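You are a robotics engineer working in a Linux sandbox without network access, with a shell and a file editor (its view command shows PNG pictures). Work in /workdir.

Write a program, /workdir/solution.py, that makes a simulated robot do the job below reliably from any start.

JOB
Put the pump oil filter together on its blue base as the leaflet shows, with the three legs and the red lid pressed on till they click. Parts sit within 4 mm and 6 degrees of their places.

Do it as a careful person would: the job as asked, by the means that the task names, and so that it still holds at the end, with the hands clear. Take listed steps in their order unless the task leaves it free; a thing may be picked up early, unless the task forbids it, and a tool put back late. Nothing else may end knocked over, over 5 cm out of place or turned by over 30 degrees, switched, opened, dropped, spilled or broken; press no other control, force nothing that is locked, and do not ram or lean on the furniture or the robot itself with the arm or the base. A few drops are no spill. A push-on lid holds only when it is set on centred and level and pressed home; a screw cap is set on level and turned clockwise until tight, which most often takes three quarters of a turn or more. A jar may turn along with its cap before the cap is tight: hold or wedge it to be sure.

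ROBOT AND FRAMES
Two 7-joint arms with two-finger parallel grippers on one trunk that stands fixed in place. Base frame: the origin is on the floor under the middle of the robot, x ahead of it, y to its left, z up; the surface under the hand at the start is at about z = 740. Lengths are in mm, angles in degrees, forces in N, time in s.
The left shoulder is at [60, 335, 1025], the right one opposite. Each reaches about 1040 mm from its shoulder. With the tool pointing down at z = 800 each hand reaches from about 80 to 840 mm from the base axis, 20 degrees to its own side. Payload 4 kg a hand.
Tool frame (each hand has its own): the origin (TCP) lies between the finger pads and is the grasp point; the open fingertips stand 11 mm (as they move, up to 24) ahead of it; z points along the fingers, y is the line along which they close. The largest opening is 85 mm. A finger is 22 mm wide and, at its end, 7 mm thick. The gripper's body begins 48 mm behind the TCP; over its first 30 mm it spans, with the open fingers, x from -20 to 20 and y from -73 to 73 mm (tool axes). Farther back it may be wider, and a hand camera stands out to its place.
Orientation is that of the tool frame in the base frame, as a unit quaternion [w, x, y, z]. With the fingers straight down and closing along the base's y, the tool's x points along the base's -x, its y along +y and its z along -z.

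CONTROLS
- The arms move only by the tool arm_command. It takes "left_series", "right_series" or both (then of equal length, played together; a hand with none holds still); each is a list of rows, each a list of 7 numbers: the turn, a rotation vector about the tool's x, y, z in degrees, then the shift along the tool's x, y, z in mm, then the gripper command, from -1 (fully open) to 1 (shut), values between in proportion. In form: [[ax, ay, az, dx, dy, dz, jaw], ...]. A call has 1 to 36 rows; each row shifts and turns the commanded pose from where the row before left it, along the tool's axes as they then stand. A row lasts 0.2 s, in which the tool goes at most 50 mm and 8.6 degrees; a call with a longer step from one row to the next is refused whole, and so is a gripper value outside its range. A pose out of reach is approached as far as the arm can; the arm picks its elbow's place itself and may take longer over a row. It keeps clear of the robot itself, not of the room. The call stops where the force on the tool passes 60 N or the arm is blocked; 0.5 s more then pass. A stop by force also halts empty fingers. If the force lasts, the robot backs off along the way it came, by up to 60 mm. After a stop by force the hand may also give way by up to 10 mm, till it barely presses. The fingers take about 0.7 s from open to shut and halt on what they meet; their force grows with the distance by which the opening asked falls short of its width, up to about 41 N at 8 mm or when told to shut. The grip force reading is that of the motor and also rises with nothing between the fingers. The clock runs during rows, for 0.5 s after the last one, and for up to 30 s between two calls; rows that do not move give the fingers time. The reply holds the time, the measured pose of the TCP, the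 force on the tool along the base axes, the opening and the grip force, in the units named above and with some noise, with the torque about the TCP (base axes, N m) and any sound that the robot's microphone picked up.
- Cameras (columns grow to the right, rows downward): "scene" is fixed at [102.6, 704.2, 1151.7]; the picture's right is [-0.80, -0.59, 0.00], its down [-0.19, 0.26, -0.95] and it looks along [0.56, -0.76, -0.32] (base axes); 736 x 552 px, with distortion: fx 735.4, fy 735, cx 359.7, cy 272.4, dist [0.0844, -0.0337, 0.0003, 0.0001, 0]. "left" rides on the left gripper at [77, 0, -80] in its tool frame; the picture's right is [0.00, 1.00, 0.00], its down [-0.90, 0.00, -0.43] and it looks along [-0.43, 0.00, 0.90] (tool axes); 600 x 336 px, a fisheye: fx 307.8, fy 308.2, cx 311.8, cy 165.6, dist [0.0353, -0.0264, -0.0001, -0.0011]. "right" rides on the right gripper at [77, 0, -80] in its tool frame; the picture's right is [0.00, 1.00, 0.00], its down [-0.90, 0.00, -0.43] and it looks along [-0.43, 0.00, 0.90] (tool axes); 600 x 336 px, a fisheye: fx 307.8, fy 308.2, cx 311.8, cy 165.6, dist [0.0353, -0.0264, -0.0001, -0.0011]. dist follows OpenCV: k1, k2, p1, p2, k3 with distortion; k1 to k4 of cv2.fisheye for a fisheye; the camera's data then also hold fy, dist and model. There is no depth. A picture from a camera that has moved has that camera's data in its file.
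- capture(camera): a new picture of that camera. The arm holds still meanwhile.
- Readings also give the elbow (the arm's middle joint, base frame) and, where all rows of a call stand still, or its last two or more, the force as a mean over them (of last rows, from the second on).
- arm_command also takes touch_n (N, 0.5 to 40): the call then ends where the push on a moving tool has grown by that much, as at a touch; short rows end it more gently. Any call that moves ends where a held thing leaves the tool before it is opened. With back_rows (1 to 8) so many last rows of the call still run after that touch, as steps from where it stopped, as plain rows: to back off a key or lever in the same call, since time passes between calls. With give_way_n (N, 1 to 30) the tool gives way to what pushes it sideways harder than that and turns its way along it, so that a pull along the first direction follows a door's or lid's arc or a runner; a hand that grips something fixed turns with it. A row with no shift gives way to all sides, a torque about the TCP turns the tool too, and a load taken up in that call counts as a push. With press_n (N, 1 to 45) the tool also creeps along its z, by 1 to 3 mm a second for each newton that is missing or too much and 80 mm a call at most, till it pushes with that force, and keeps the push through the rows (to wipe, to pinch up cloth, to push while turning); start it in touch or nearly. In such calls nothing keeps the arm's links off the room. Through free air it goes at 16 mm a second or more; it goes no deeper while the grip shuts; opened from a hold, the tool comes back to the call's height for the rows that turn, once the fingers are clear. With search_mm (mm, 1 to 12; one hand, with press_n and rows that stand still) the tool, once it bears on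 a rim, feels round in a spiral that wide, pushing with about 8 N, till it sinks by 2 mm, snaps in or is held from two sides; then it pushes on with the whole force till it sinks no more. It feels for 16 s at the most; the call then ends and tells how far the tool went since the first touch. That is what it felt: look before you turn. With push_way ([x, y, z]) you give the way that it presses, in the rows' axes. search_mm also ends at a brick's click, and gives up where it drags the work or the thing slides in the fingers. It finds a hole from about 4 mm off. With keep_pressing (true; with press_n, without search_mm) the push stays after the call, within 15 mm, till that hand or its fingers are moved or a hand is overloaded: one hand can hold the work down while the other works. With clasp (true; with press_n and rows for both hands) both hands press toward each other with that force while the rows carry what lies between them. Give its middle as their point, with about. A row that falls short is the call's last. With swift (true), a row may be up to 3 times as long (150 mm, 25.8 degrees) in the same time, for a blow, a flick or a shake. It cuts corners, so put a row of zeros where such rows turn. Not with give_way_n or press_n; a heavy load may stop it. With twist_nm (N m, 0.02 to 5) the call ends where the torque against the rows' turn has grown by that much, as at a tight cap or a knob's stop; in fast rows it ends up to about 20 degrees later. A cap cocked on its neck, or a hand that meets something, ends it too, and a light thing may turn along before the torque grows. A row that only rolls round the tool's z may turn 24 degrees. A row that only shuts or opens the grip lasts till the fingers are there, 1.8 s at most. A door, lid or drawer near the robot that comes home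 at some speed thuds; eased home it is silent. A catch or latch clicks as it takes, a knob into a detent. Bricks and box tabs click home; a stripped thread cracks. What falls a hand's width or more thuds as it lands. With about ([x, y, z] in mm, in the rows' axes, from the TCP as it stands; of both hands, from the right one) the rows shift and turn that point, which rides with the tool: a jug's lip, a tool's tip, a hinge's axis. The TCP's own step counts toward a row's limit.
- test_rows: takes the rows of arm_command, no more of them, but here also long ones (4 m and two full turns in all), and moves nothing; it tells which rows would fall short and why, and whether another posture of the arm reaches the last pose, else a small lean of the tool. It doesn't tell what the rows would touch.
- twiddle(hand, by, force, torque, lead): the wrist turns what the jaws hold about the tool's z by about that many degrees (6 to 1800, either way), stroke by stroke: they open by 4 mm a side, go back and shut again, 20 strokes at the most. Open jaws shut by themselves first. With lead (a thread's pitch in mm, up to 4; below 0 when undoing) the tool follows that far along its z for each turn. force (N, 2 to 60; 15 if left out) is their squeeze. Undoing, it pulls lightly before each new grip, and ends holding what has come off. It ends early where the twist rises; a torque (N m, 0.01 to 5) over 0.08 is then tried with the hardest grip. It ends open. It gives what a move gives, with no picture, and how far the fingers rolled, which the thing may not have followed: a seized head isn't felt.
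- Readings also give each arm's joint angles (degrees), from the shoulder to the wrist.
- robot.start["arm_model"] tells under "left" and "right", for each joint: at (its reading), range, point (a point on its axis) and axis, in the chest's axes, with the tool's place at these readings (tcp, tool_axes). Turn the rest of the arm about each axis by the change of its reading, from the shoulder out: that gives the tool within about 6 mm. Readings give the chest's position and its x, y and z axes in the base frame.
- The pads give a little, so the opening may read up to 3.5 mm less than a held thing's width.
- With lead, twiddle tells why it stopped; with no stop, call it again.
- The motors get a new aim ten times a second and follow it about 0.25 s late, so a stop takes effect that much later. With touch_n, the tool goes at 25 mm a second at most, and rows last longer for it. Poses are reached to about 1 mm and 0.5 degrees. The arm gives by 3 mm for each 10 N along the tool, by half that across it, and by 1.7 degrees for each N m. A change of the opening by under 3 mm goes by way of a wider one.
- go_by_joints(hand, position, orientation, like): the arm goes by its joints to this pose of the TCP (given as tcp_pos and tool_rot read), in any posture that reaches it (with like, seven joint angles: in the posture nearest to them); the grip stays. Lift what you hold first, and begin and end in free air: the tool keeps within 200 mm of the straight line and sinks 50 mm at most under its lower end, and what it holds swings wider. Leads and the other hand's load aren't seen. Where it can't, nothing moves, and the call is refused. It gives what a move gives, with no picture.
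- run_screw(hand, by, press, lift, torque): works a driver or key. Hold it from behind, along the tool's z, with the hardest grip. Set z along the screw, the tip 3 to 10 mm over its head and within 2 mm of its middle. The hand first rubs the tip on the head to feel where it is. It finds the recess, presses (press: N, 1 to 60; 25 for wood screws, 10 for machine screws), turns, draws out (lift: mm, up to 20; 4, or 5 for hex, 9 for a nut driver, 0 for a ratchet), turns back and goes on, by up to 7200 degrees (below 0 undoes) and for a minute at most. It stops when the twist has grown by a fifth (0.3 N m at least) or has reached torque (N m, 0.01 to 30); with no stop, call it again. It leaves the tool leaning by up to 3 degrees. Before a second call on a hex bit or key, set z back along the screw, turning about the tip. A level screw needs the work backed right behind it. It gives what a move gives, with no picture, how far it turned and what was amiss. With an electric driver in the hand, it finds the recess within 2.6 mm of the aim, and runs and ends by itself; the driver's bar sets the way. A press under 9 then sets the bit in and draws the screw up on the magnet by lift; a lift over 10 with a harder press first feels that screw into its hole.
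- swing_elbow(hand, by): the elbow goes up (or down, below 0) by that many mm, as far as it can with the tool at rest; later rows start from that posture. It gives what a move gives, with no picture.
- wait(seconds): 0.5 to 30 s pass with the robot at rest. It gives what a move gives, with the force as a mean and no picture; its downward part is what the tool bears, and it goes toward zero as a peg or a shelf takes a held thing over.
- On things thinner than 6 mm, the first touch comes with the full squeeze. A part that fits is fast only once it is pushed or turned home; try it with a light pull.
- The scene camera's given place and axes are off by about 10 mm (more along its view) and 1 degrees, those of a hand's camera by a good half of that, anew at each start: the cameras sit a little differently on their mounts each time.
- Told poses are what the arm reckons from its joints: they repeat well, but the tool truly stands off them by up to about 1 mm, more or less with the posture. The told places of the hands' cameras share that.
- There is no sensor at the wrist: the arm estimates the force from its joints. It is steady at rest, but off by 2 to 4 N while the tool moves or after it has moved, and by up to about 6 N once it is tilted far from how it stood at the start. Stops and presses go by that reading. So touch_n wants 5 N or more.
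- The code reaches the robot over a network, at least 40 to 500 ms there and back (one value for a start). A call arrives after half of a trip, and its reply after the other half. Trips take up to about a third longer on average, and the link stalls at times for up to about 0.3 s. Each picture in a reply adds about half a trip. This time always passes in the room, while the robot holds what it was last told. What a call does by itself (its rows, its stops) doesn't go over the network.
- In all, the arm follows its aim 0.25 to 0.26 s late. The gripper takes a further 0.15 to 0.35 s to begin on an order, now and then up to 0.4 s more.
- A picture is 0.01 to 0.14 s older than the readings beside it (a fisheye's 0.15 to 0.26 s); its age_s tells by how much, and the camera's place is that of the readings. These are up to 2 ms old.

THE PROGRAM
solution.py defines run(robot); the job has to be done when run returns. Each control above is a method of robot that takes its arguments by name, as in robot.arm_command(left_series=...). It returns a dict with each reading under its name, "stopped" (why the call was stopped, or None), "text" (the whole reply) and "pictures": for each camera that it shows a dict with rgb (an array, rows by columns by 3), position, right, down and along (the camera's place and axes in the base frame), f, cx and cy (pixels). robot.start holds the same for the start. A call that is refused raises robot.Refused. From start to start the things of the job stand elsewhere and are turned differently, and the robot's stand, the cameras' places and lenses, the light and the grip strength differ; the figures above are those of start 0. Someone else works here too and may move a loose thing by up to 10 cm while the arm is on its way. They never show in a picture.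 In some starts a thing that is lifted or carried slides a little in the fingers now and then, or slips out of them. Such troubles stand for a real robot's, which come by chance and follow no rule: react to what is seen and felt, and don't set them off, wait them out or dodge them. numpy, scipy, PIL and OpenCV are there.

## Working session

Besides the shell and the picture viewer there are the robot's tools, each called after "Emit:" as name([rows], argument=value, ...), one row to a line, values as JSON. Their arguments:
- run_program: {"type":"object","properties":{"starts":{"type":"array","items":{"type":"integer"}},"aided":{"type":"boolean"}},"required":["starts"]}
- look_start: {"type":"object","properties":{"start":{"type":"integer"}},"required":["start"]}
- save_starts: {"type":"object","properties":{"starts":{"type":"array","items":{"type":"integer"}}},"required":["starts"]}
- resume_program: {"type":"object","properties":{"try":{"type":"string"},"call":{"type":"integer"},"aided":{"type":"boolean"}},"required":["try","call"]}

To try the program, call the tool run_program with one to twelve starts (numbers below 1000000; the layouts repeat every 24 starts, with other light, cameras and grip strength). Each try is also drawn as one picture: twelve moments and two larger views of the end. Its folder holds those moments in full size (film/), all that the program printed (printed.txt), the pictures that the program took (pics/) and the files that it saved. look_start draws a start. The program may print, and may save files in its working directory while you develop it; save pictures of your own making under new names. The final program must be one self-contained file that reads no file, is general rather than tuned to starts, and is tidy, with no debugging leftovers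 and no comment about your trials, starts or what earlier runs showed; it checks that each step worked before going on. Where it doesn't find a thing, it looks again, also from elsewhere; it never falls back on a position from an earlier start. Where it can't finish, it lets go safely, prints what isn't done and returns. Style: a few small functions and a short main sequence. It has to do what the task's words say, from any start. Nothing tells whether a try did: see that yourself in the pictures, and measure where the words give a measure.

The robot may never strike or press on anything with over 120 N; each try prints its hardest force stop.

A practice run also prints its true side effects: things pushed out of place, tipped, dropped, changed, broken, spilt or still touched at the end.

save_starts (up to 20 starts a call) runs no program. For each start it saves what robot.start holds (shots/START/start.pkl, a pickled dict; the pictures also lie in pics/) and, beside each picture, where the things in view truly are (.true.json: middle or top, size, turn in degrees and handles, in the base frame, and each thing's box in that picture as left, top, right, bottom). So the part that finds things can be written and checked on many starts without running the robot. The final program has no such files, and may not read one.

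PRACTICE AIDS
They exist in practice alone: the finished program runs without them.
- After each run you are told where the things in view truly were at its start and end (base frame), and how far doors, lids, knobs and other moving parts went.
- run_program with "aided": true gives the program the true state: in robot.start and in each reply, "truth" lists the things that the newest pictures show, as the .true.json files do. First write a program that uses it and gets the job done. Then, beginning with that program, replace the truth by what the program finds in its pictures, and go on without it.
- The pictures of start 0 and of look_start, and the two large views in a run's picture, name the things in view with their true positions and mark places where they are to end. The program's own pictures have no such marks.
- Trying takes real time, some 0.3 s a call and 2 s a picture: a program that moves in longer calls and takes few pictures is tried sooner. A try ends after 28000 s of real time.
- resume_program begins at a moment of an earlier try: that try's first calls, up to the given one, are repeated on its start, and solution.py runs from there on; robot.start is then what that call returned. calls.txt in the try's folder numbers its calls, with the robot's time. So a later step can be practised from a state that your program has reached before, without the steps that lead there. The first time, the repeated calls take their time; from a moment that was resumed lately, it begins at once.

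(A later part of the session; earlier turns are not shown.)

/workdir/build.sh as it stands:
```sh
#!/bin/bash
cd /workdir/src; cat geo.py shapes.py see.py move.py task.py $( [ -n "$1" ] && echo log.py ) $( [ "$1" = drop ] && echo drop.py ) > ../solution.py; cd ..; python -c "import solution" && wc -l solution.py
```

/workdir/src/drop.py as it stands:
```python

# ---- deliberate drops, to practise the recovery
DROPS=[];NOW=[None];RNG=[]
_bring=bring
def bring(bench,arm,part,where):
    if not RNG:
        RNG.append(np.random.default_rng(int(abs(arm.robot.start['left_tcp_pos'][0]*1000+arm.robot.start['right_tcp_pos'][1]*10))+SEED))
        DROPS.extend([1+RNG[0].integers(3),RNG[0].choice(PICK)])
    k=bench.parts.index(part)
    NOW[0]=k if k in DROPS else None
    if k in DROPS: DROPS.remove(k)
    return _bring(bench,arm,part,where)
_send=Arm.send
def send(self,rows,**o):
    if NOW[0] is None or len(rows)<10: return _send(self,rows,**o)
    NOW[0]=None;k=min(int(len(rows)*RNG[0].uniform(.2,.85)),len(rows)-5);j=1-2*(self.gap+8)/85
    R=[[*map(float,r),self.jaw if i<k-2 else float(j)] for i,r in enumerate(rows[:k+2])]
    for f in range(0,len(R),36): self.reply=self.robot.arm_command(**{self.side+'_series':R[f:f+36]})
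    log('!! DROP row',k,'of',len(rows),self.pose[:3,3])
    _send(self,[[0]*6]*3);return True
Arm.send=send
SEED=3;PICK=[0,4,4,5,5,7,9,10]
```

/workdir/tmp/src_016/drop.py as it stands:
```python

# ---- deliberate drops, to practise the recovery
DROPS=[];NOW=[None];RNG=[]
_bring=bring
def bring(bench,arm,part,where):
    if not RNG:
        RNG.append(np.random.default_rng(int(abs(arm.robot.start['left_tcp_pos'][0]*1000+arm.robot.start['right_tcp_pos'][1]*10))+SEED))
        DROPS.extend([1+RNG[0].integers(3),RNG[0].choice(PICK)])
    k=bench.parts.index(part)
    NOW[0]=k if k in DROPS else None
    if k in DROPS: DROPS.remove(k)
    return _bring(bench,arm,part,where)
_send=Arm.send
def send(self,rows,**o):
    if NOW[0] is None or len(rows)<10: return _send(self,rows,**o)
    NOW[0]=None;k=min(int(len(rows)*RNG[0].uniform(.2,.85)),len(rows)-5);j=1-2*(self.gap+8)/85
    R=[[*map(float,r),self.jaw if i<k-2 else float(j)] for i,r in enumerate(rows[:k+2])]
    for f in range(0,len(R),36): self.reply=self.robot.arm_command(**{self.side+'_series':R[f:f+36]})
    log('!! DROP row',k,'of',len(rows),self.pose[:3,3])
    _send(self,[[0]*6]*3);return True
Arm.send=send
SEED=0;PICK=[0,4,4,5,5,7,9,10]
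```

Emit:
run_program(starts=[100,101,102,103,104,105,106,107,108,109,110,111])

```text
start 100: the program ran to its end; ended at 1096 s after 418 calls; force stops 0; side effects: none; picture: runs/022_start100/film.png
truly, at the start (base frame, mm): filter base middle [630.0, -134.0, 753.0], turned 23.0 degrees; catch beaker middle [453.0, 272.0, 779.0], turned -97.0 degrees; cup bracket middle [591.0, 65.0, 744.0], turned -68.0 degrees; filter cup middle [428.0, -42.0, 783.0], turned -179.0 degrees; brass strainer middle [510.0, -422.0, 745.0], turned 116.0 degrees; paper cartridge middle [479.0, -141.0, 766.0], turned -126.0 degrees; spreader disc middle [491.0, -251.0, 745.0], turned 98.0 degrees; oil funnel middle [716.0, 326.0, 768.0], turned -75.0 degrees; stand leg middle [731.0, 230.0, 813.0], turned 90.0 degrees; stand leg middle [731.0, 185.0, 813.0], turned 90.0 degrees; stand leg middle [731.0, 140.0, 813.0], turned 90.0 degrees; filter lid middle [450.0, 108.0, 754.0], turned 45.0 degrees; tall rotor middle [576.0, -500.0, 752.0], turned -90.0 degrees; short rotor middle [676.0, -500.0, 748.0], turned -90.0 degrees; tall stator middle [526.0, -600.0, 752.0], turned -90.0 degrees
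truly, at the end (base frame, mm): filter base middle [630.0, -134.0, 753.0], turned 23.0 degrees; catch beaker middle [635.0, -148.0, 790.0], turned -100.0 degrees; cup bracket middle [628.0, -131.0, 861.0], turned 23.0 degrees; filter cup middle [635.0, -147.0, 886.0], turned 176.0 degrees; brass strainer middle [636.0, -146.0, 852.0], turned 119.0 degrees; paper cartridge middle [635.0, -147.0, 883.0], turned -124.0 degrees; spreader disc middle [635.0, -147.0, 914.0], turned 107.0 degrees; oil funnel middle [635.0, -147.0, 957.0], turned -83.0 degrees; stand leg middle [594.0, -194.0, 812.0], turned 67.0 degrees; stand leg middle [611.0, -91.0, 812.0], turned 172.0 degrees; stand leg middle [697.0, -150.0, 812.0], turned 49.0 degrees; filter lid middle [635.0, -147.0, 934.0], turned 51.0 degrees; tall rotor middle [576.0, -500.0, 752.0], turned -90.0 degrees; tall stator middle [526.0, -600.0, 752.0], turned -90.0 degrees; short stator middle [626.0, -600.0, 748.0], turned -90.0 degrees; short rotor middle [676.0, -500.0, 748.0], turned -90.0 degrees
the leg slipped out
the leg slipped out
the leg slipped out
the fingers missed the leg
the fingers missed the leg
the fingers missed the leg
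The filter is put together.

start 101: the program ran to its end; ended at 779 s after 343 calls; force stops 0; side effects: none; picture: runs/022_start101/film.png
truly, at the start (base frame, mm): filter base middle [705.0, 33.0, 753.0], turned -14.0 degrees; catch beaker middle [719.0, 310.0, 779.0], turned 107.0 degrees; cup bracket middle [445.0, 60.0, 744.0], turned -41.0 degrees; filter cup middle [685.0, -150.0, 783.0], turned -127.0 degrees; brass strainer middle [690.0, 218.0, 745.0], turned 74.0 degrees; paper cartridge middle [579.0, -124.0, 766.0], turned -119.0 degrees; spreader disc middle [705.0, -285.0, 745.0], turned -172.0 degrees; oil funnel middle [571.0, 347.0, 768.0], turned 52.0 degrees; stand leg middle [781.0, 330.0, 813.0], turned 90.0 degrees; stand leg middle [781.0, 285.0, 813.0], turned 90.0 degrees; stand leg middle [781.0, 240.0, 813.0], turned 90.0 degrees; filter lid middle [587.0, -241.0, 754.0], turned -156.0 degrees; tall rotor middle [626.0, -400.0, 752.0], turned -90.0 degrees; tall stator middle [576.0, -500.0, 752.0], turned -90.0 degrees; short rotor middle [726.0, -400.0, 748.0], turned -90.0 degrees; short stator middle [676.0, -500.0, 748.0], turned -90.0 degrees
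truly, at the end (base frame, mm): filter base middle [705.0, 33.0, 753.0], turned -14.0 degrees; catch beaker middle [703.0, 19.0, 790.0], turned 102.0 degrees; cup bracket middle [706.0, 35.0, 861.0], turned -14.0 degrees; filter cup middle [703.0, 18.0, 886.0], turned -132.0 degrees; brass strainer middle [703.0, 19.0, 852.0], turned 22.0 degrees; paper cartridge middle [704.0, 18.0, 883.0], turned -113.0 degrees; spreader disc middle [703.0, 18.0, 914.0], turned -149.0 degrees; oil funnel middle [703.0, 18.0, 957.0], turned 52.0 degrees; stand leg middle [641.0, 6.0, 812.0], turned 85.0 degrees; stand leg middle [716.0, 79.0, 812.0], turned 87.0 degrees; stand leg middle [750.0, -20.0, 812.0], turned 42.0 degrees; filter lid middle [703.0, 18.0, 934.0], turned 178.0 degrees; tall stator middle [576.0, -500.0, 752.0], turned -90.0 degrees; tall rotor middle [626.0, -400.0, 752.0], turned -90.0 degrees; end cover middle [571.0, -660.0, 749.0], turned -90.0 degrees; short stator middle [676.0, -500.0, 748.0], turned -90.0 degrees
the cartridge is not where it was
there is no way to take the cartridge
there is no way to take the cartridge
there is no way to take the cartridge
there is no way to take the cartridge
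there is no way to take the cartridge
there is no way to take the cartridge
there is no way to take the cartridge
The filter is put together.

start 102: the program ran to its end; ended at 512 s after 212 calls; force stops 0; side effects: none; picture: runs/022_start102/film.png
truly, at the start (base frame, mm): filter base middle [669.0, -43.0, 753.0], turned -20.0 degrees; catch beaker middle [666.0, 396.0, 779.0], turned -151.0 degrees; cup bracket middle [522.0, 139.0, 744.0], turned 80.0 degrees; filter cup middle [651.0, -205.0, 783.0], turned 57.0 degrees; brass strainer middle [515.0, -77.0, 745.0], turned -21.0 degrees; paper cartridge middle [502.0, 13.0, 766.0], turned -169.0 degrees; spreader disc middle [501.0, -157.0, 745.0], turned -157.0 degrees; oil funnel middle [475.0, 120.0, 768.0], turned -23.0 degrees; stand leg middle [731.0, 280.0, 813.0], turned 90.0 degrees; stand leg middle [731.0, 235.0, 813.0], turned 90.0 degrees; stand leg middle [731.0, 190.0, 813.0], turned 90.0 degrees; filter lid middle [418.0, -59.0, 754.0], turned 92.0 degrees; tall rotor middle [576.0, -450.0, 752.0], turned -90.0 degrees; short rotor middle [676.0, -450.0, 748.0], turned -90.0 degrees; tall stator middle [526.0, -550.0, 752.0], turned -90.0 degrees; short stator middle [626.0, -550.0, 748.0], turned -90.0 degrees
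truly, at the end (base frame, mm): filter base middle [669.0, -43.0, 753.0], turned -20.0 degrees; catch beaker middle [665.0, -57.0, 790.0], turned 123.0 degrees; cup bracket middle [671.0, -40.0, 861.0], turned -20.0 degrees; filter cup middle [666.0, -57.0, 886.0], turned 53.0 degrees; brass strainer middle [666.0, -57.0, 852.0], turned -16.0 degrees; paper cartridge middle [666.0, -56.0, 883.0], turned -179.0 degrees; spreader disc middle [666.0, -56.0, 914.0], turned -149.0 degrees; oil funnel middle [666.0, -57.0, 957.0], turned -46.0 degrees; stand leg middle [603.0, -63.0, 812.0], turned 79.0 degrees; stand leg middle [685.0, 1.0, 812.0], turned 52.0 degrees; stand leg middle [708.0, -100.0, 812.0], turned 113.0 degrees; filter lid middle [666.0, -57.0, 934.0], turned 89.0 degrees; tall stator middle [526.0, -550.0, 752.0], turned -90.0 degrees; tall rotor middle [576.0, -450.0, 752.0], turned -90.0 degrees; short stator middle [626.0, -550.0, 748.0], turned -90.0 degrees; short rotor middle [676.0, -450.0, 748.0], turned -90.0 degrees
The filter is put together.

start 103: the program ran to its end; ended at 625 s after 276 calls; force stops 0; side effects: none; picture: runs/022_start103/film.png
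truly, at the start (base frame, mm): filter base middle [437.0, -11.0, 753.0], turned 89.0 degrees; catch beaker middle [674.0, 282.0, 779.0], turned -12.0 degrees; cup bracket middle [440.0, 206.0, 744.0], turned 83.0 degrees; filter cup middle [664.0, -290.0, 783.0], turned 180.0 degrees; brass strainer middle [635.0, -189.0, 745.0], turned -38.0 degrees; paper cartridge middle [665.0, 29.0, 766.0], turned 169.0 degrees; spreader disc middle [652.0, 161.0, 745.0], turned -49.0 degrees; oil funnel middle [577.0, 286.0, 768.0], turned 102.0 degrees; stand leg middle [731.0, 330.0, 813.0], turned 90.0 degrees; stand leg middle [731.0, 285.0, 813.0], turned 90.0 degrees; stand leg middle [731.0, 240.0, 813.0], turned 90.0 degrees; filter lid middle [580.0, -66.0, 754.0], turned 137.0 degrees; tall rotor middle [576.0, -400.0, 752.0], turned -90.0 degrees; short rotor middle [676.0, -400.0, 748.0], turned -90.0 degrees; tall stator middle [526.0, -500.0, 752.0], turned -90.0 degrees; short stator middle [626.0, -500.0, 748.0], turned -90.0 degrees
truly, at the end (base frame, mm): filter base middle [437.0, -11.0, 753.0], turned 89.0 degrees; catch beaker middle [453.0, -12.0, 790.0], turned -19.0 degrees; cup bracket middle [435.0, -12.0, 861.0], turned 89.0 degrees; filter cup middle [453.0, -13.0, 886.0], turned 179.0 degrees; brass strainer middle [454.0, -13.0, 852.0], turned -35.0 degrees; paper cartridge middle [454.0, -13.0, 883.0], turned 175.0 degrees; spreader disc middle [455.0, -13.0, 914.0], turned -58.0 degrees; oil funnel middle [454.0, -13.0, 957.0], turned 103.0 degrees; stand leg middle [477.0, -68.0, 812.0], turned 63.0 degrees; stand leg middle [390.0, -10.0, 812.0], turned 85.0 degrees; stand leg middle [479.0, 44.0, 812.0], turned 96.0 degrees; filter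 lid middle [453.0, -13.0, 934.0], turned 136.0 degrees; tall stator middle [526.0, -500.0, 752.0], turned -90.0 degrees; tall rotor middle [576.0, -400.0, 752.0], turned -90.0 degrees; short stator middle [626.0, -500.0, 748.0], turned -90.0 degrees; end cover middle [521.0, -660.0, 749.0], turned -90.0 degrees
the bracket slipped out
the cup slipped out
the strainer is not where it was
The filter is put together.

start 104: the program ran to its end; ended at 510 s after 226 calls; force stops 0; side effects: none; picture: runs/022_start104/film.png
truly, at the start (base frame, mm): filter base middle [652.0, -1.0, 753.0], turned 105.0 degrees; catch beaker middle [579.0, 298.0, 779.0], turned 127.0 degrees; cup bracket middle [401.0, 122.0, 744.0], turned 41.0 degrees; filter cup middle [367.0, -52.0, 783.0], turned 48.0 degrees; brass strainer middle [514.0, -73.0, 745.0], turned 1.0 degrees; paper cartridge middle [578.0, 148.0, 766.0], turned -7.0 degrees; spreader disc middle [495.0, -188.0, 745.0], turned 19.0 degrees; oil funnel middle [451.0, 53.0, 768.0], turned 69.0 degrees; stand leg middle [731.0, 380.0, 813.0], turned 90.0 degrees; stand leg middle [731.0, 335.0, 813.0], turned 90.0 degrees; stand leg middle [731.0, 290.0, 813.0], turned 90.0 degrees; filter lid middle [642.0, -267.0, 754.0], turned 175.0 degrees; tall rotor middle [576.0, -350.0, 752.0], turned -90.0 degrees; short rotor middle [676.0, -350.0, 748.0], turned -90.0 degrees; tall stator middle [526.0, -450.0, 752.0], turned -90.0 degrees; short stator middle [626.0, -450.0, 748.0], turned -90.0 degrees
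truly, at the end (base frame, mm): filter base middle [652.0, -1.0, 753.0], turned 105.0 degrees; catch beaker middle [667.0, 2.0, 790.0], turned 121.0 degrees; cup bracket middle [650.0, -1.0, 861.0], turned 105.0 degrees; filter cup middle [668.0, 3.0, 886.0], turned 39.0 degrees; brass strainer middle [668.0, 3.0, 852.0], turned 10.0 degrees; paper cartridge middle [669.0, 3.0, 883.0], turned -4.0 degrees; spreader disc middle [669.0, 2.0, 914.0], turned 17.0 degrees; oil funnel middle [668.0, 2.0, 957.0], turned 79.0 degrees; stand leg middle [706.0, -45.0, 812.0], turned 51.0 degrees; stand leg middle [606.0, -13.0, 812.0], turned 95.0 degrees; stand leg middle [677.0, 63.0, 812.0], turned 60.0 degrees; filter lid middle [668.0, 3.0, 934.0], turned -158.0 degrees; tall stator middle [526.0, -450.0, 752.0], turned -90.0 degrees; tall rotor middle [576.0, -350.0, 752.0], turned -90.0 degrees; end cover middle [521.0, -610.0, 749.0], turned -90.0 degrees; short stator middle [626.0, -450.0, 748.0], turned -90.0 degrees
The filter is put together.

start 105: the program ran to its end; ended at 528 s after 211 calls; force stops 0; side effects: none; picture: runs/022_start105/film.png
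truly, at the start (base frame, mm): filter base middle [665.0, -118.0, 753.0], turned 9.0 degrees; catch beaker middle [631.0, 284.0, 779.0], turned -17.0 degrees; cup bracket middle [594.0, 60.0, 744.0], turned -99.0 degrees; filter cup middle [440.0, -262.0, 783.0], turned 147.0 degrees; brass strainer middle [429.0, 30.0, 745.0], turned -91.0 degrees; paper cartridge middle [765.0, -288.0, 766.0], turned -39.0 degrees; spreader disc middle [510.0, -132.0, 745.0], turned 0.0 degrees; oil funnel middle [660.0, 66.0, 768.0], turned -161.0 degrees; stand leg middle [731.0, 280.0, 813.0], turned 90.0 degrees; stand leg middle [731.0, 235.0, 813.0], turned 90.0 degrees; stand leg middle [731.0, 190.0, 813.0], turned 90.0 degrees; filter lid middle [615.0, -336.0, 754.0], turned -169.0 degrees; tall rotor middle [576.0, -450.0, 752.0], turned -90.0 degrees; short rotor middle [676.0, -450.0, 748.0], turned -90.0 degrees; tall stator middle [526.0, -550.0, 752.0], turned -90.0 degrees; short stator middle [626.0, -550.0, 748.0], turned -90.0 degrees
truly, at the end (base frame, mm): filter base middle [665.0, -118.0, 753.0], turned 9.0 degrees; catch beaker middle [668.0, -133.0, 790.0], turned 20.0 degrees; cup bracket middle [665.0, -115.0, 861.0], turned 9.0 degrees; filter cup middle [669.0, -132.0, 886.0], turned 153.0 degrees; paper cartridge middle [669.0, -131.0, 883.0], turned -41.0 degrees; spreader disc middle [670.0, -133.0, 914.0], turned -1.0 degrees; oil funnel middle [669.0, -131.0, 957.0], turned -169.0 degrees; stand leg middle [616.0, -167.0, 812.0], turned 69.0 degrees; stand leg middle [658.0, -72.0, 812.0], turned 92.0 degrees; stand leg middle [727.0, -150.0, 812.0], turned 53.0 degrees; filter lid middle [669.0, -132.0, 934.0], turned -162.0 degrees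; tall stator middle [526.0, -550.0, 752.0], turned -90.0 degrees; tall rotor middle [576.0, -450.0, 752.0], turned -90.0 degrees; short stator middle [626.0, -550.0, 748.0], turned -90.0 degrees; short rotor middle [676.0, -450.0, 748.0], turned -90.0 degrees; end cover middle [521.0, -710.0, 749.0], turned -90.0 degrees
The filter is put together.

start 106: the program ran to its end; ended at 618 s after 252 calls; force stops 0; side effects: none; picture: runs/022_start106/film.png
truly, at the start (base frame, mm): filter base middle [647.0, 21.0, 753.0], turned -91.0 degrees; catch beaker middle [545.0, 427.0, 779.0], turned -180.0 degrees; cup bracket middle [593.0, 217.0, 744.0], turned 151.0 degrees; filter cup middle [714.0, -130.0, 783.0], turned -44.0 degrees; brass strainer middle [531.0, -324.0, 745.0], turned 102.0 degrees; paper cartridge middle [550.0, -103.0, 766.0], turned 169.0 degrees; spreader disc middle [440.0, -8.0, 745.0], turned 28.0 degrees; oil funnel middle [598.0, 233.0, 761.0], turned 139.0 degrees; stand leg middle [731.0, 330.0, 813.0], turned 90.0 degrees; stand leg middle [731.0, 285.0, 813.0], turned 90.0 degrees; stand leg middle [731.0, 240.0, 813.0], turned 90.0 degrees; filter lid middle [524.0, 89.0, 754.0], turned 89.0 degrees; tall rotor middle [576.0, -400.0, 752.0], turned -90.0 degrees; short rotor middle [676.0, -400.0, 748.0], turned -90.0 degrees; tall stator middle [526.0, -500.0, 752.0], turned -90.0 degrees; short stator middle [626.0, -500.0, 748.0], turned -90.0 degrees
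truly, at the end (base frame, mm): filter base middle [648.0, 21.0, 753.0], turned -91.0 degrees; catch beaker middle [633.0, 21.0, 790.0], turned 165.0 degrees; cup bracket middle [651.0, 21.0, 861.0], turned -91.0 degrees; filter cup middle [633.0, 22.0, 886.0], turned -47.0 degrees; paper cartridge middle [634.0, 22.0, 883.0], turned 176.0 degrees; spreader disc middle [634.0, 21.0, 914.0], turned -43.0 degrees; oil funnel middle [634.0, 22.0, 957.0], turned 91.0 degrees; stand leg middle [607.0, 77.0, 812.0], turned 61.0 degrees; stand leg middle [695.0, 20.0, 812.0], turned 67.0 degrees; stand leg middle [606.0, -35.0, 812.0], turned 91.0 degrees; filter lid middle [633.0, 22.0, 934.0], turned 83.0 degrees; tall stator middle [526.0, -500.0, 752.0], turned -90.0 degrees; tall rotor middle [576.0, -400.0, 752.0], turned -90.0 degrees; short stator middle [626.0, -500.0, 748.0], turned -90.0 degrees; end cover middle [521.0, -660.0, 749.0], turned -90.0 degrees; short rotor middle [676.0, -400.0, 748.0], turned -90.0 degrees
the beaker is not where it was
The filter is put together.

start 107: the program ran to its end; ended at 529 s after 206 calls; force stops 0; side effects: none; picture: runs/022_start107/film.png
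truly, at the start (base frame, mm): filter base middle [675.0, 36.0, 753.0], turned -91.0 degrees; catch beaker middle [497.0, -33.0, 779.0], turned 127.0 degrees; cup bracket middle [613.0, 213.0, 744.0], turned -75.0 degrees; filter cup middle [695.0, -109.0, 783.0], turned -110.0 degrees; brass strainer middle [589.0, -147.0, 745.0], turned -110.0 degrees; paper cartridge middle [808.0, -186.0, 766.0], turned 53.0 degrees; spreader disc middle [360.0, -210.0, 745.0], turned 149.0 degrees; oil funnel middle [725.0, 424.0, 768.0], turned -7.0 degrees; stand leg middle [731.0, 330.0, 813.0], turned 90.0 degrees; stand leg middle [731.0, 285.0, 813.0], turned 90.0 degrees; stand leg middle [731.0, 240.0, 813.0], turned 90.0 degrees; filter lid middle [485.0, -136.0, 754.0], turned 113.0 degrees; tall rotor middle [576.0, -400.0, 752.0], turned -90.0 degrees; short rotor middle [676.0, -400.0, 748.0], turned -90.0 degrees; tall stator middle [526.0, -500.0, 752.0], turned -90.0 degrees; short stator middle [626.0, -500.0, 748.0], turned -90.0 degrees
truly, at the end (base frame, mm): filter base middle [675.0, 36.0, 753.0], turned -91.0 degrees; catch beaker middle [661.0, 35.0, 790.0], turned 128.0 degrees; cup bracket middle [679.0, 35.0, 861.0], turned -91.0 degrees; filter cup middle [662.0, 35.0, 886.0], turned -110.0 degrees; paper cartridge middle [663.0, 35.0, 883.0], turned 58.0 degrees; oil funnel middle [663.0, 35.0, 957.0], turned -36.0 degrees; stand leg middle [635.0, 92.0, 812.0], turned 71.0 degrees; stand leg middle [722.0, 35.0, 812.0], turned 45.0 degrees; stand leg middle [633.0, -20.0, 812.0], turned 100.0 degrees; filter lid middle [662.0, 35.0, 934.0], turned 126.0 degrees; tall stator middle [526.0, -500.0, 752.0], turned -90.0 degrees; tall rotor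 middle [576.0, -400.0, 752.0], turned -90.0 degrees; short stator middle [626.0, -500.0, 748.0], turned -90.0 degrees; end cover middle [521.0, -660.0, 749.0], turned -90.0 degrees; short rotor middle [676.0, -400.0, 748.0], turned -90.0 degrees
The filter is put together.

start 108: the program ran to its end; ended at 539 s after 247 calls; force stops 0; side effects: none; picture: runs/022_start108/film.png
truly, at the start (base frame, mm): filter base middle [654.0, 66.0, 753.0], turned -15.0 degrees; catch beaker middle [803.0, 385.0, 779.0], turned 21.0 degrees; cup bracket middle [417.0, 38.0, 744.0], turned -173.0 degrees; filter cup middle [675.0, -160.0, 783.0], turned 8.0 degrees; brass strainer middle [491.0, -75.0, 745.0], turned -59.0 degrees; paper cartridge middle [585.0, -90.0, 766.0], turned -18.0 degrees; spreader disc middle [392.0, -200.0, 745.0], turned 62.0 degrees; oil funnel middle [477.0, 177.0, 768.0], turned 173.0 degrees; stand leg middle [731.0, 330.0, 813.0], turned 90.0 degrees; stand leg middle [731.0, 285.0, 813.0], turned 90.0 degrees; stand leg middle [731.0, 240.0, 813.0], turned 90.0 degrees; filter lid middle [661.0, -267.0, 754.0], turned 5.0 degrees; tall rotor middle [576.0, -400.0, 752.0], turned -90.0 degrees; short rotor middle [676.0, -400.0, 748.0], turned -90.0 degrees; tall stator middle [526.0, -500.0, 752.0], turned -90.0 degrees; short stator middle [626.0, -500.0, 748.0], turned -90.0 degrees
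truly, at the end (base frame, mm): filter base middle [654.0, 66.0, 753.0], turned -15.0 degrees; catch beaker middle [650.0, 51.0, 790.0], turned 22.0 degrees; cup bracket middle [654.0, 68.0, 861.0], turned -15.0 degrees; filter cup middle [650.0, 50.0, 886.0], turned 19.0 degrees; brass strainer middle [650.0, 51.0, 852.0], turned -46.0 degrees; paper cartridge middle [651.0, 50.0, 883.0], turned -15.0 degrees; spreader disc middle [651.0, 50.0, 914.0], turned 62.0 degrees; oil funnel middle [650.0, 50.0, 957.0], turned 166.0 degrees; stand leg middle [589.0, 40.0, 812.0], turned 85.0 degrees; stand leg middle [666.0, 111.0, 812.0], turned 111.0 degrees; stand leg middle [698.0, 12.0, 812.0], turned 41.0 degrees; filter lid middle [650.0, 50.0, 934.0], turned 2.0 degrees; tall stator middle [526.0, -500.0, 752.0], turned -90.0 degrees; tall rotor middle [576.0, -400.0, 752.0], turned -90.0 degrees; short stator middle [626.0, -500.0, 748.0], turned -90.0 degrees; end cover middle [521.0, -660.0, 749.0], turned -90.0 degrees
the strainer is not where it was
the spreader slipped out
The filter is put together.

start 109: the program ran to its end; ended at 686 s after 248 calls; force stops 0; side effects: none; picture: runs/022_start109/film.png
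truly, at the start (base frame, mm): filter base middle [496.0, 129.0, 753.0], turned 166.0 degrees; catch beaker middle [648.0, 353.0, 779.0], turned 28.0 degrees; cup bracket middle [491.0, 348.0, 744.0], turned -35.0 degrees; filter cup middle [679.0, -107.0, 783.0], turned -4.0 degrees; brass strainer middle [701.0, 133.0, 745.0], turned -1.0 degrees; paper cartridge middle [500.0, -29.0, 766.0], turned -14.0 degrees; spreader disc middle [572.0, -231.0, 745.0], turned -138.0 degrees; oil funnel middle [634.0, 10.0, 768.0], turned 77.0 degrees; stand leg middle [731.0, 380.0, 813.0], turned 90.0 degrees; stand leg middle [731.0, 335.0, 813.0], turned 90.0 degrees; stand leg middle [731.0, 290.0, 813.0], turned 90.0 degrees; filter lid middle [564.0, -145.0, 754.0], turned 3.0 degrees; tall rotor middle [576.0, -350.0, 752.0], turned -90.0 degrees; short rotor middle [676.0, -350.0, 748.0], turned -90.0 degrees; tall stator middle [526.0, -450.0, 752.0], turned -90.0 degrees
truly, at the end (base frame, mm): filter base middle [496.0, 129.0, 753.0], turned 166.0 degrees; catch beaker middle [500.0, 144.0, 790.0], turned 36.0 degrees; cup bracket middle [495.0, 125.0, 861.0], turned 166.0 degrees; filter cup middle [500.0, 143.0, 886.0], turned -9.0 degrees; paper cartridge middle [501.0, 143.0, 883.0], turned -25.0 degrees; spreader disc middle [500.0, 142.0, 914.0], turned -126.0 degrees; oil funnel middle [500.0, 142.0, 957.0], turned 77.0 degrees; stand leg middle [560.0, 155.0, 812.0], turned 84.0 degrees; stand leg middle [484.0, 83.0, 812.0], turned 100.0 degrees; stand leg middle [452.0, 183.0, 812.0], turned 52.0 degrees; filter lid middle [500.0, 143.0, 934.0], turned 4.0 degrees; tall stator middle [526.0, -450.0, 752.0], turned -90.0 degrees; tall rotor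 middle [576.0, -350.0, 752.0], turned -90.0 degrees; end cover middle [521.0, -610.0, 749.0], turned -90.0 degrees; short stator middle [626.0, -450.0, 748.0], turned -90.0 degrees; short rotor middle [676.0, -350.0, 748.0], turned -90.0 degrees
the cartridge is not where it was
the hand met something on its way to the cup
The filter is put together.

start 110: the program ran to its end; ended at 521 s after 227 calls; force stops 0; side effects: none; picture: runs/022_start110/film.png
truly, at the start (base frame, mm): filter base middle [665.0, 52.0, 753.0], turned 64.0 degrees; catch beaker middle [739.0, 445.0, 779.0], turned 94.0 degrees; cup bracket middle [550.0, 274.0, 744.0], turned 176.0 degrees; filter cup middle [517.0, 85.0, 783.0], turned 104.0 degrees; brass strainer middle [557.0, -316.0, 745.0], turned -131.0 degrees; paper cartridge middle [402.0, -135.0, 766.0], turned -167.0 degrees; spreader disc middle [695.0, -211.0, 745.0], turned -139.0 degrees; oil funnel middle [480.0, 305.0, 757.0], turned 45.0 degrees; stand leg middle [731.0, 330.0, 813.0], turned 90.0 degrees; stand leg middle [731.0, 285.0, 813.0], turned 90.0 degrees; stand leg middle [731.0, 240.0, 813.0], turned 90.0 degrees; filter lid middle [502.0, -66.0, 754.0], turned -107.0 degrees
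truly, at the end (base frame, mm): filter base middle [665.0, 52.0, 753.0], turned 64.0 degrees; catch beaker middle [680.0, 46.0, 790.0], turned 87.0 degrees; cup bracket middle [663.0, 53.0, 861.0], turned 64.0 degrees; filter cup middle [680.0, 45.0, 886.0], turned 101.0 degrees; brass strainer middle [681.0, 44.0, 852.0], turned -58.0 degrees; paper cartridge middle [681.0, 44.0, 883.0], turned -178.0 degrees; spreader disc middle [681.0, 44.0, 914.0], turned -137.0 degrees; oil funnel middle [681.0, 44.0, 957.0], turned 152.0 degrees; stand leg middle [678.0, -16.0, 812.0], turned 86.0 degrees; stand leg middle [623.0, 72.0, 812.0], turned 86.0 degrees; stand leg middle [726.0, 85.0, 812.0], turned 94.0 degrees; filter lid middle [680.0, 45.0, 934.0], turned -79.0 degrees; tall stator middle [526.0, -500.0, 752.0], turned -90.0 degrees; tall rotor middle [576.0, -400.0, 752.0], turned -90.0 degrees; short stator middle [626.0, -500.0, 748.0], turned -90.0 degrees; end cover middle [521.0, -660.0, 749.0], turned -90.0 degrees
The filter is put together.

start 111: the program ran to its end; ended at 630 s after 235 calls; force stops 0; side effects: none; picture: runs/022_start111/film.png
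truly, at the start (base frame, mm): filter base middle [690.0, -47.0, 753.0], turned 0.0 degrees; catch beaker middle [633.0, 261.0, 779.0], turned -169.0 degrees; cup bracket middle [475.0, 98.0, 744.0], turned 179.0 degrees; filter cup middle [686.0, -278.0, 783.0], turned 85.0 degrees; brass strainer middle [511.0, -141.0, 745.0], turned -5.0 degrees; paper cartridge middle [645.0, -178.0, 766.0], turned 124.0 degrees; spreader disc middle [411.0, -58.0, 745.0], turned -144.0 degrees; oil funnel middle [474.0, 77.0, 777.0], turned 142.0 degrees; stand leg middle [731.0, 280.0, 813.0], turned 90.0 degrees; stand leg middle [731.0, 235.0, 813.0], turned 90.0 degrees; stand leg middle [731.0, 190.0, 813.0], turned 90.0 degrees; filter lid middle [549.0, -276.0, 754.0], turned 64.0 degrees; tall rotor middle [576.0, -450.0, 752.0], turned -90.0 degrees; short rotor middle [676.0, -450.0, 748.0], turned -90.0 degrees; tall stator middle [526.0, -550.0, 752.0], turned -90.0 degrees; short stator middle [626.0, -550.0, 748.0], turned -90.0 degrees
truly, at the end (base frame, mm): filter base middle [691.0, -47.0, 753.0], turned 0.0 degrees; catch beaker middle [691.0, -61.0, 790.0], turned -179.0 degrees; cup bracket middle [691.0, -43.0, 861.0], turned 0.0 degrees; filter cup middle [692.0, -61.0, 886.0], turned 92.0 degrees; brass strainer middle [692.0, -60.0, 852.0], turned -13.0 degrees; paper cartridge middle [692.0, -60.0, 883.0], turned 163.0 degrees; spreader disc middle [692.0, -60.0, 914.0], turned -149.0 degrees; oil funnel middle [692.0, -61.0, 957.0], turned 143.0 degrees; stand leg middle [634.0, -87.0, 812.0], turned 80.0 degrees; stand leg middle [691.0, 0.0, 812.0], turned 77.0 degrees; stand leg middle [746.0, -88.0, 812.0], turned 30.0 degrees; filter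 lid middle [692.0, -61.0, 934.0], turned 72.0 degrees; tall stator middle [526.0, -550.0, 752.0], turned -90.0 degrees; tall rotor middle [576.0, -450.0, 752.0], turned -90.0 degrees; short stator middle [626.0, -550.0, 748.0], turned -90.0 degrees; short rotor middle [676.0, -450.0, 748.0], turned -90.0 degrees
the leg slipped out
The filter is put together.
```

View /workdir/runs/022_start101/film.png

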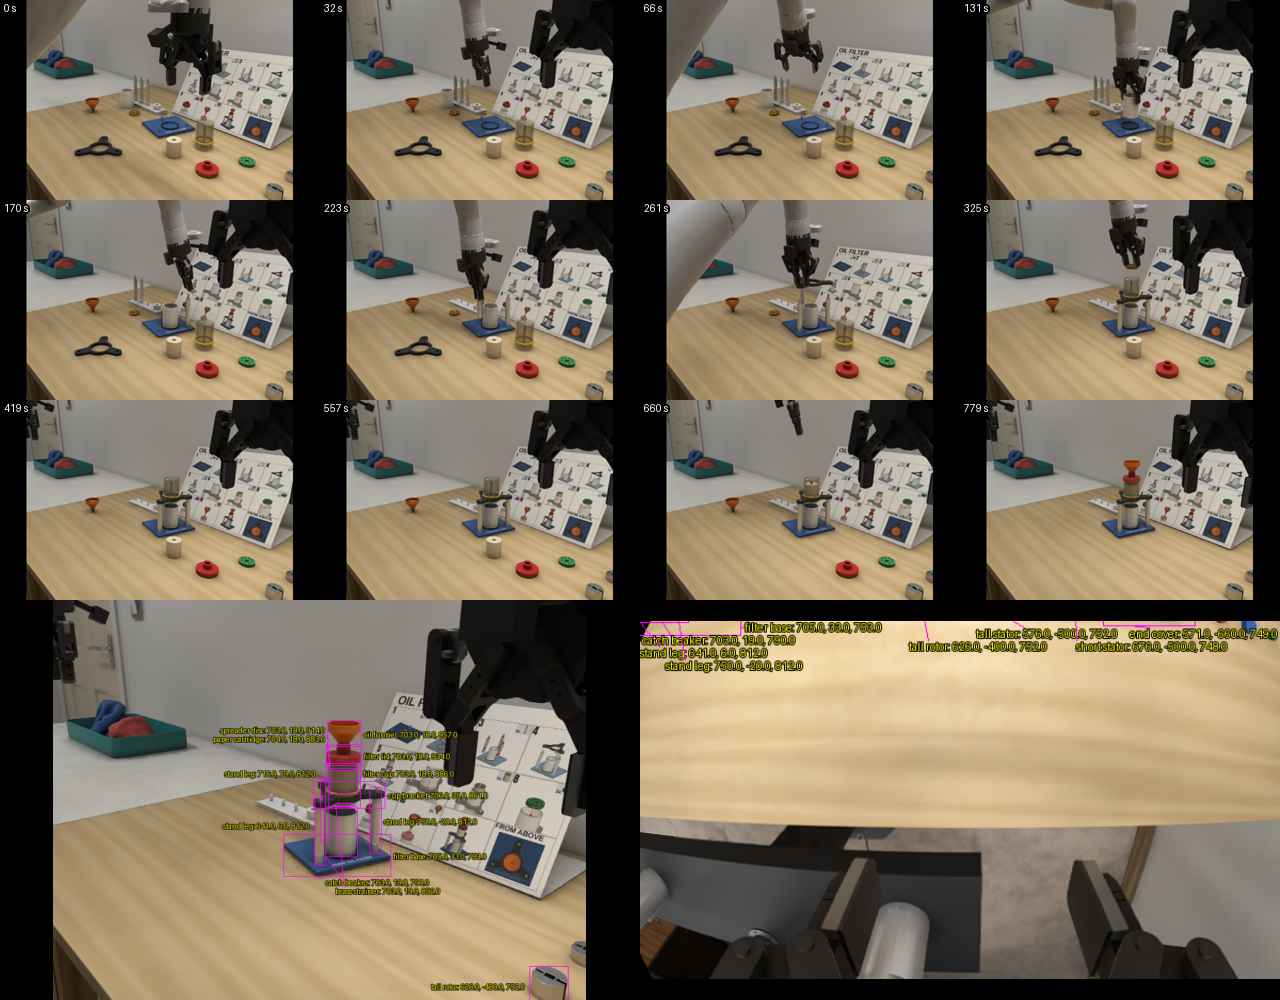

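```bash
cd /workdir && md5sum solution.py tmp/clean_v1.py && ls runs/022_start101 && ls runs/022_start101/pics | wc -l && ls runs/022_start101/pics | head -5
```

```text
f12cfbee8e9f6323555a6a7a4a367516  solution.py
f12cfbee8e9f6323555a6a7a4a367516  tmp/clean_v1.py
calls.txt
film
film.png
pics
printed.txt
solution.py
248
000_left.json
000_left.png
000_right.json
000_right.png
000_scene.json
```

```bash
cd /workdir && ./build.sh dev
```

```text
1305 solution.py
```

Emit:
run_program(starts=[100,101,109,106], aided=true)

```text
start 100: the program ran to its end; ended at 514 s after 207 calls; force stops 0; side effects: none; picture: runs/023_start100/film.png
truly, at the start (base frame, mm): filter base middle [630.0, -134.0, 753.0], turned 23.0 degrees; catch beaker middle [453.0, 272.0, 779.0], turned -97.0 degrees; cup bracket middle [591.0, 65.0, 744.0], turned -68.0 degrees; filter cup middle [428.0, -42.0, 783.0], turned -179.0 degrees; brass strainer middle [510.0, -422.0, 745.0], turned 116.0 degrees; paper cartridge middle [479.0, -141.0, 766.0], turned -126.0 degrees; spreader disc middle [491.0, -251.0, 745.0], turned 98.0 degrees; oil funnel middle [716.0, 326.0, 768.0], turned -75.0 degrees; stand leg middle [731.0, 230.0, 813.0], turned 90.0 degrees; stand leg middle [731.0, 185.0, 813.0], turned 90.0 degrees; stand leg middle [731.0, 140.0, 813.0], turned 90.0 degrees; filter lid middle [450.0, 108.0, 754.0], turned 45.0 degrees; tall rotor middle [576.0, -500.0, 752.0], turned -90.0 degrees; short rotor middle [676.0, -500.0, 748.0], turned -90.0 degrees; tall stator middle [526.0, -600.0, 752.0], turned -90.0 degrees
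truly, at the end (base frame, mm): filter base middle [630.0, -134.0, 753.0], turned 23.0 degrees; catch beaker middle [635.0, -147.0, 790.0], turned -92.0 degrees; cup bracket middle [629.0, -130.0, 861.0], turned 23.0 degrees; filter cup middle [636.0, -147.0, 886.0], turned 180.0 degrees; brass strainer middle [636.0, -148.0, 852.0], turned 118.0 degrees; paper cartridge middle [637.0, -146.0, 883.0], turned -114.0 degrees; spreader disc middle [637.0, -146.0, 914.0], turned 96.0 degrees; oil funnel middle [637.0, -147.0, 957.0], turned -117.0 degrees; stand leg middle [594.0, -194.0, 812.0], turned 52.0 degrees; stand leg middle [611.0, -91.0, 812.0], turned 98.0 degrees; stand leg middle [697.0, -150.0, 812.0], turned 50.0 degrees; filter lid middle [636.0, -147.0, 934.0], turned 39.0 degrees; tall rotor middle [576.0, -500.0, 752.0], turned -90.0 degrees; tall stator middle [526.0, -600.0, 752.0], turned -90.0 degrees; short stator middle [626.0, -600.0, 748.0], turned -90.0 degrees; short rotor middle [676.0, -500.0, 748.0], turned -90.0 degrees
207: The filter is put together.

start 101: the program ran to its end; ended at 798 s after 350 calls; force stops 0; side effects: none; picture: runs/023_start101/film.png
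truly, at the start (base frame, mm): filter base middle [705.0, 33.0, 753.0], turned -14.0 degrees; catch beaker middle [719.0, 310.0, 779.0], turned 107.0 degrees; cup bracket middle [445.0, 60.0, 744.0], turned -41.0 degrees; filter cup middle [685.0, -150.0, 783.0], turned -127.0 degrees; brass strainer middle [690.0, 218.0, 745.0], turned 74.0 degrees; paper cartridge middle [579.0, -124.0, 766.0], turned -119.0 degrees; spreader disc middle [705.0, -285.0, 745.0], turned -172.0 degrees; oil funnel middle [571.0, 347.0, 768.0], turned 52.0 degrees; stand leg middle [781.0, 330.0, 813.0], turned 90.0 degrees; stand leg middle [781.0, 285.0, 813.0], turned 90.0 degrees; stand leg middle [781.0, 240.0, 813.0], turned 90.0 degrees; filter lid middle [587.0, -241.0, 754.0], turned -156.0 degrees; tall rotor middle [626.0, -400.0, 752.0], turned -90.0 degrees; tall stator middle [576.0, -500.0, 752.0], turned -90.0 degrees; short rotor middle [726.0, -400.0, 748.0], turned -90.0 degrees; short stator middle [676.0, -500.0, 748.0], turned -90.0 degrees
truly, at the end (base frame, mm): filter base middle [705.0, 33.0, 753.0], turned -14.0 degrees; catch beaker middle [702.0, 19.0, 790.0], turned 105.0 degrees; cup bracket middle [706.0, 37.0, 861.0], turned -14.0 degrees; filter cup middle [703.0, 20.0, 886.0], turned -129.0 degrees; brass strainer middle [703.0, 19.0, 852.0], turned 36.0 degrees; paper cartridge middle [579.0, -124.0, 766.0], turned -119.0 degrees; spreader disc middle [705.0, -285.0, 745.0], turned -172.0 degrees; oil funnel middle [571.0, 347.0, 768.0], turned 52.0 degrees; stand leg middle [641.0, 6.0, 812.0], turned 94.0 degrees; stand leg middle [716.0, 79.0, 812.0], turned 91.0 degrees; stand leg middle [750.0, -20.0, 812.0], turned 58.0 degrees;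 filter lid middle [587.0, -241.0, 754.0], turned -156.0 degrees; tall stator middle [576.0, -500.0, 752.0], turned -90.0 degrees; tall rotor middle [626.0, -400.0, 752.0], turned -90.0 degrees; end cover middle [571.0, -660.0, 749.0], turned -90.0 degrees; short stator middle [676.0, -500.0, 748.0], turned -90.0 degrees
158: the cartridge is not where it was
172: there is no way to take the cartridge
188: there is no way to take the cartridge
204: there is no way to take the cartridge
220: there is no way to take the cartridge
236: there is no way to take the cartridge
252: there is no way to take the cartridge
268: there is no way to take the cartridge
284: there is no way to take the cartridge
300: there is no way to take the cartridge
316: there is no way to take the cartridge
332: there is no way to take the cartridge
350: Not done: cartridge, spreader, lid, funnel

start 109: the program ran to its end; ended at 679 s after 246 calls; force stops 0; side effects: none; picture: runs/023_start109/film.png
truly, at the start (base frame, mm): filter base middle [496.0, 129.0, 753.0], turned 166.0 degrees; catch beaker middle [648.0, 353.0, 779.0], turned 28.0 degrees; cup bracket middle [491.0, 348.0, 744.0], turned -35.0 degrees; filter cup middle [679.0, -107.0, 783.0], turned -4.0 degrees; brass strainer middle [701.0, 133.0, 745.0], turned -1.0 degrees; paper cartridge middle [500.0, -29.0, 766.0], turned -14.0 degrees; spreader disc middle [572.0, -231.0, 745.0], turned -138.0 degrees; oil funnel middle [634.0, 10.0, 768.0], turned 77.0 degrees; stand leg middle [731.0, 380.0, 813.0], turned 90.0 degrees; stand leg middle [731.0, 335.0, 813.0], turned 90.0 degrees; stand leg middle [731.0, 290.0, 813.0], turned 90.0 degrees; filter lid middle [564.0, -145.0, 754.0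], turned 3.0 degrees; tall rotor middle [576.0, -350.0, 752.0], turned -90.0 degrees; short rotor middle [676.0, -350.0, 748.0], turned -90.0 degrees; tall stator middle [526.0, -450.0, 752.0], turned -90.0 degrees
truly, at the end (base frame, mm): filter base middle [496.0, 129.0, 753.0], turned 166.0 degrees; catch beaker middle [500.0, 143.0, 790.0], turned 21.0 degrees; cup bracket middle [495.0, 125.0, 861.0], turned 166.0 degrees; filter cup middle [499.0, 144.0, 886.0], turned 0.0 degrees; paper cartridge middle [499.0, 143.0, 883.0], turned -10.0 degrees; spreader disc middle [499.0, 143.0, 914.0], turned -130.0 degrees; oil funnel middle [499.0, 145.0, 957.0], turned 68.0 degrees; stand leg middle [560.0, 155.0, 812.0], turned 89.0 degrees; stand leg middle [484.0, 83.0, 812.0], turned 97.0 degrees; stand leg middle [452.0, 183.0, 812.0], turned -67.0 degrees; filter lid middle [499.0, 144.0, 934.0], turned 7.0 degrees; tall stator middle [526.0, -450.0, 752.0], turned -90.0 degrees; tall rotor middle [576.0, -350.0, 752.0], turned -90.0 degrees; end cover middle [521.0, -610.0, 749.0], turned -90.0 degrees; short stator middle [626.0, -450.0, 748.0], turned -90.0 degrees; short rotor middle [676.0, -350.0, 748.0], turned -90.0 degrees
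58: the leg slipped out
246: The filter is put together.

start 106: the program ran to its end; ended at 641 s after 268 calls; force stops 0; side effects: none; picture: runs/023_start106/film.png
truly, at the start (base frame, mm): filter base middle [647.0, 21.0, 753.0], turned -91.0 degrees; catch beaker middle [545.0, 427.0, 779.0], turned -180.0 degrees; cup bracket middle [593.0, 217.0, 744.0], turned 151.0 degrees; filter cup middle [714.0, -130.0, 783.0], turned -44.0 degrees; brass strainer middle [531.0, -324.0, 745.0], turned 102.0 degrees; paper cartridge middle [550.0, -103.0, 766.0], turned 169.0 degrees; spreader disc middle [440.0, -8.0, 745.0], turned 28.0 degrees; oil funnel middle [598.0, 233.0, 761.0], turned 139.0 degrees; stand leg middle [731.0, 330.0, 813.0], turned 90.0 degrees; stand leg middle [731.0, 285.0, 813.0], turned 90.0 degrees; stand leg middle [731.0, 240.0, 813.0], turned 90.0 degrees; filter lid middle [524.0, 89.0, 754.0], turned 89.0 degrees; tall rotor middle [576.0, -400.0, 752.0], turned -90.0 degrees; short rotor middle [676.0, -400.0, 748.0], turned -90.0 degrees; tall stator middle [526.0, -500.0, 752.0], turned -90.0 degrees; short stator middle [626.0, -500.0, 748.0], turned -90.0 degrees
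truly, at the end (base frame, mm): filter base middle [648.0, 21.0, 753.0], turned -91.0 degrees; catch beaker middle [634.0, 21.0, 790.0], turned -180.0 degrees; cup bracket middle [651.0, 21.0, 861.0], turned -91.0 degrees; filter cup middle [634.0, 22.0, 886.0], turned -45.0 degrees; brass strainer middle [633.0, 22.0, 852.0], turned 132.0 degrees; paper cartridge middle [634.0, 23.0, 883.0], turned 163.0 degrees; spreader disc middle [634.0, 21.0, 914.0], turned 33.0 degrees; oil funnel middle [634.0, 22.0, 957.0], turned 92.0 degrees; stand leg middle [607.0, 77.0, 812.0], turned 83.0 degrees; stand leg middle [695.0, 20.0, 812.0], turned 66.0 degrees; stand leg middle [606.0, -35.0, 812.0], turned 80.0 degrees; filter lid middle [634.0, 22.0, 934.0], turned 83.0 degrees; tall stator middle [526.0, -500.0, 752.0], turned -90.0 degrees; tall rotor middle [576.0, -400.0, 752.0], turned -90.0 degrees; short stator middle [626.0, -500.0, 748.0], turned -90.0 degrees; end cover middle [521.0, -660.0, 749.0], turned -90.0 degrees
268: The filter is put together.
```

```bash
cd /workdir && grep "cartridge" runs/023_start101/log.txt | sed -E 's/ +/ /g' | cut -c1-140 | head -14; ./L 023_start101 150 158 a | cut -c1-120; python t17.py 3 023_start101:22,24,156,164,168,170 ; cat t17.py
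```

```text
 32 78.2 detect 0.45 cartridge@[712.9 309.8 740. ] t0.0 ERR[133.9 433.8 -0. ] t0
 48 134.6 detect 0.10 cartridge@[ 547.9 -397.6 740. ] t0.0 ERR[ -31. -273.6 -0. ] t0
 48 134.6 detect 0.53 cartridge@[697.5 328.1 762. ] t90.0 ERR[142.6 442. -0. ] t0
158 373.6 settle 0.04 cartridge@[706.8 341.6 762. ] t90.0 ERR[152. 455.8 -0. ] t0
158 373.6 settle 0.03 cartridge@[745.7 308.5 762. ] t90.0 ERR[142.4 442.1 -0. ] t0
158 373.6 settle 0.04 cartridge@[737.5 324.5 740. ] t0.0 ERR[158.4 448.5 -0. ] t0
158 373.6 settle 0.04 cartridge@[706.8 341.6 762. ] t90.0 ERR[152. 455.8 0. ] t0
158 373.6 settle 0.03 cartridge@[745.6 308.3 762. ] t90.0 ERR[142.4 442. -0. ] t0
158 373.6 !! the cartridge is not where it was
172 396.2 detect 0.12 cartridge@[ 526.4 -383.1 762. ] t90.0 ERR[ -26.6 -261. -0. ] t0
172 396.2 detect 0.55 cartridge@[696.2 19.6 750. ] t0.0 ERR[117.2 143.6 10. ] t0
172 396.2 !! there is no way to take the cartridge
188 429.0 recheck 0.54 cartridge@[696. 18.9 750. ] t0.0 ERR[117.1 143. 10. ] t0 moved [-0.2 -0.7 0. ]
188 429.0 detect 0.12 cartridge@[ 372.3 -521.5 762. ] t90.0 ERR[-206. -423.6 -0. ] t0
151 l inspect.look_from 5 [ 696.7 109.2 1088. ] F [-1.3 -1.3 0.9] gap 56.2 q [ 21 42 -4 40 10 83 -23] 
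152 seatfit strainer 0.66
152 INSPECT None True False strainer@[702.8 18.6 846.7] t0.4 ERR[-0.3 -0.3 -0.5] t0 off [-0.2 -0.8 -0.8]
153 l close_ups.travel 19 [620.2 293.9 860.9] F [ 0.4 1. -0.8] gap 85.1 q [ 29 44 21 86 13 50 -90] 
155 l close_ups.travel 8 [703.6 258.2 817.9] F [ 0.3 1.3 -0.8] gap 85.1 q [ 27 57 20 64 10 57 -89] 
157 l close_ups.travel 7 [783.2 224.5 817.4] F [-0.7 1. 0.1] gap 85.1 q [ 22 72 19 28 7 78 -86] 
158 settle 0.04 cartridge@[706.8 341.6 762. ] t90.0 ERR[152. 455.8 -0. ] t0
158 settle 0.03 cartridge@[745.7 308.5 762. ] t90.0 ERR[142.4 442.1 -0. ] t0
158 settle 0.04 cartridge@[737.5 324.5 740. ] t0.0 ERR[158.4 448.5 -0. ] t0
158 settle 0.04 cartridge@[706.8 341.6 762. ] t90.0 ERR[152. 455.8 0. ] t0
158 settle 0.03 cartridge@[745.6 308.3 762. ] t90.0 ERR[142.4 442. -0. ] t0
158 !! the cartridge is not where it was
from dev import *
def pick(d,ns,scale=1,over=False):
    V=load('runs/'+d,lambda s:s['n'] in ns)
    return [draw(v,[x for x in v.things if over and x[0] in over],scale) for v in V],[f'{d[4:]} {v.n}' for v in V]
if __name__=='__main__':
    I=[];Lb=[]
    for a in sys.argv[2:]:
        d,ns,*o=a.split(':');i,l=pick(d,[int(n) for n in ns.split(',')],1,o);I+=i;Lb+=l
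    sheet(I,'tmp/a.png',int(sys.argv[1]),labels=Lb)
```

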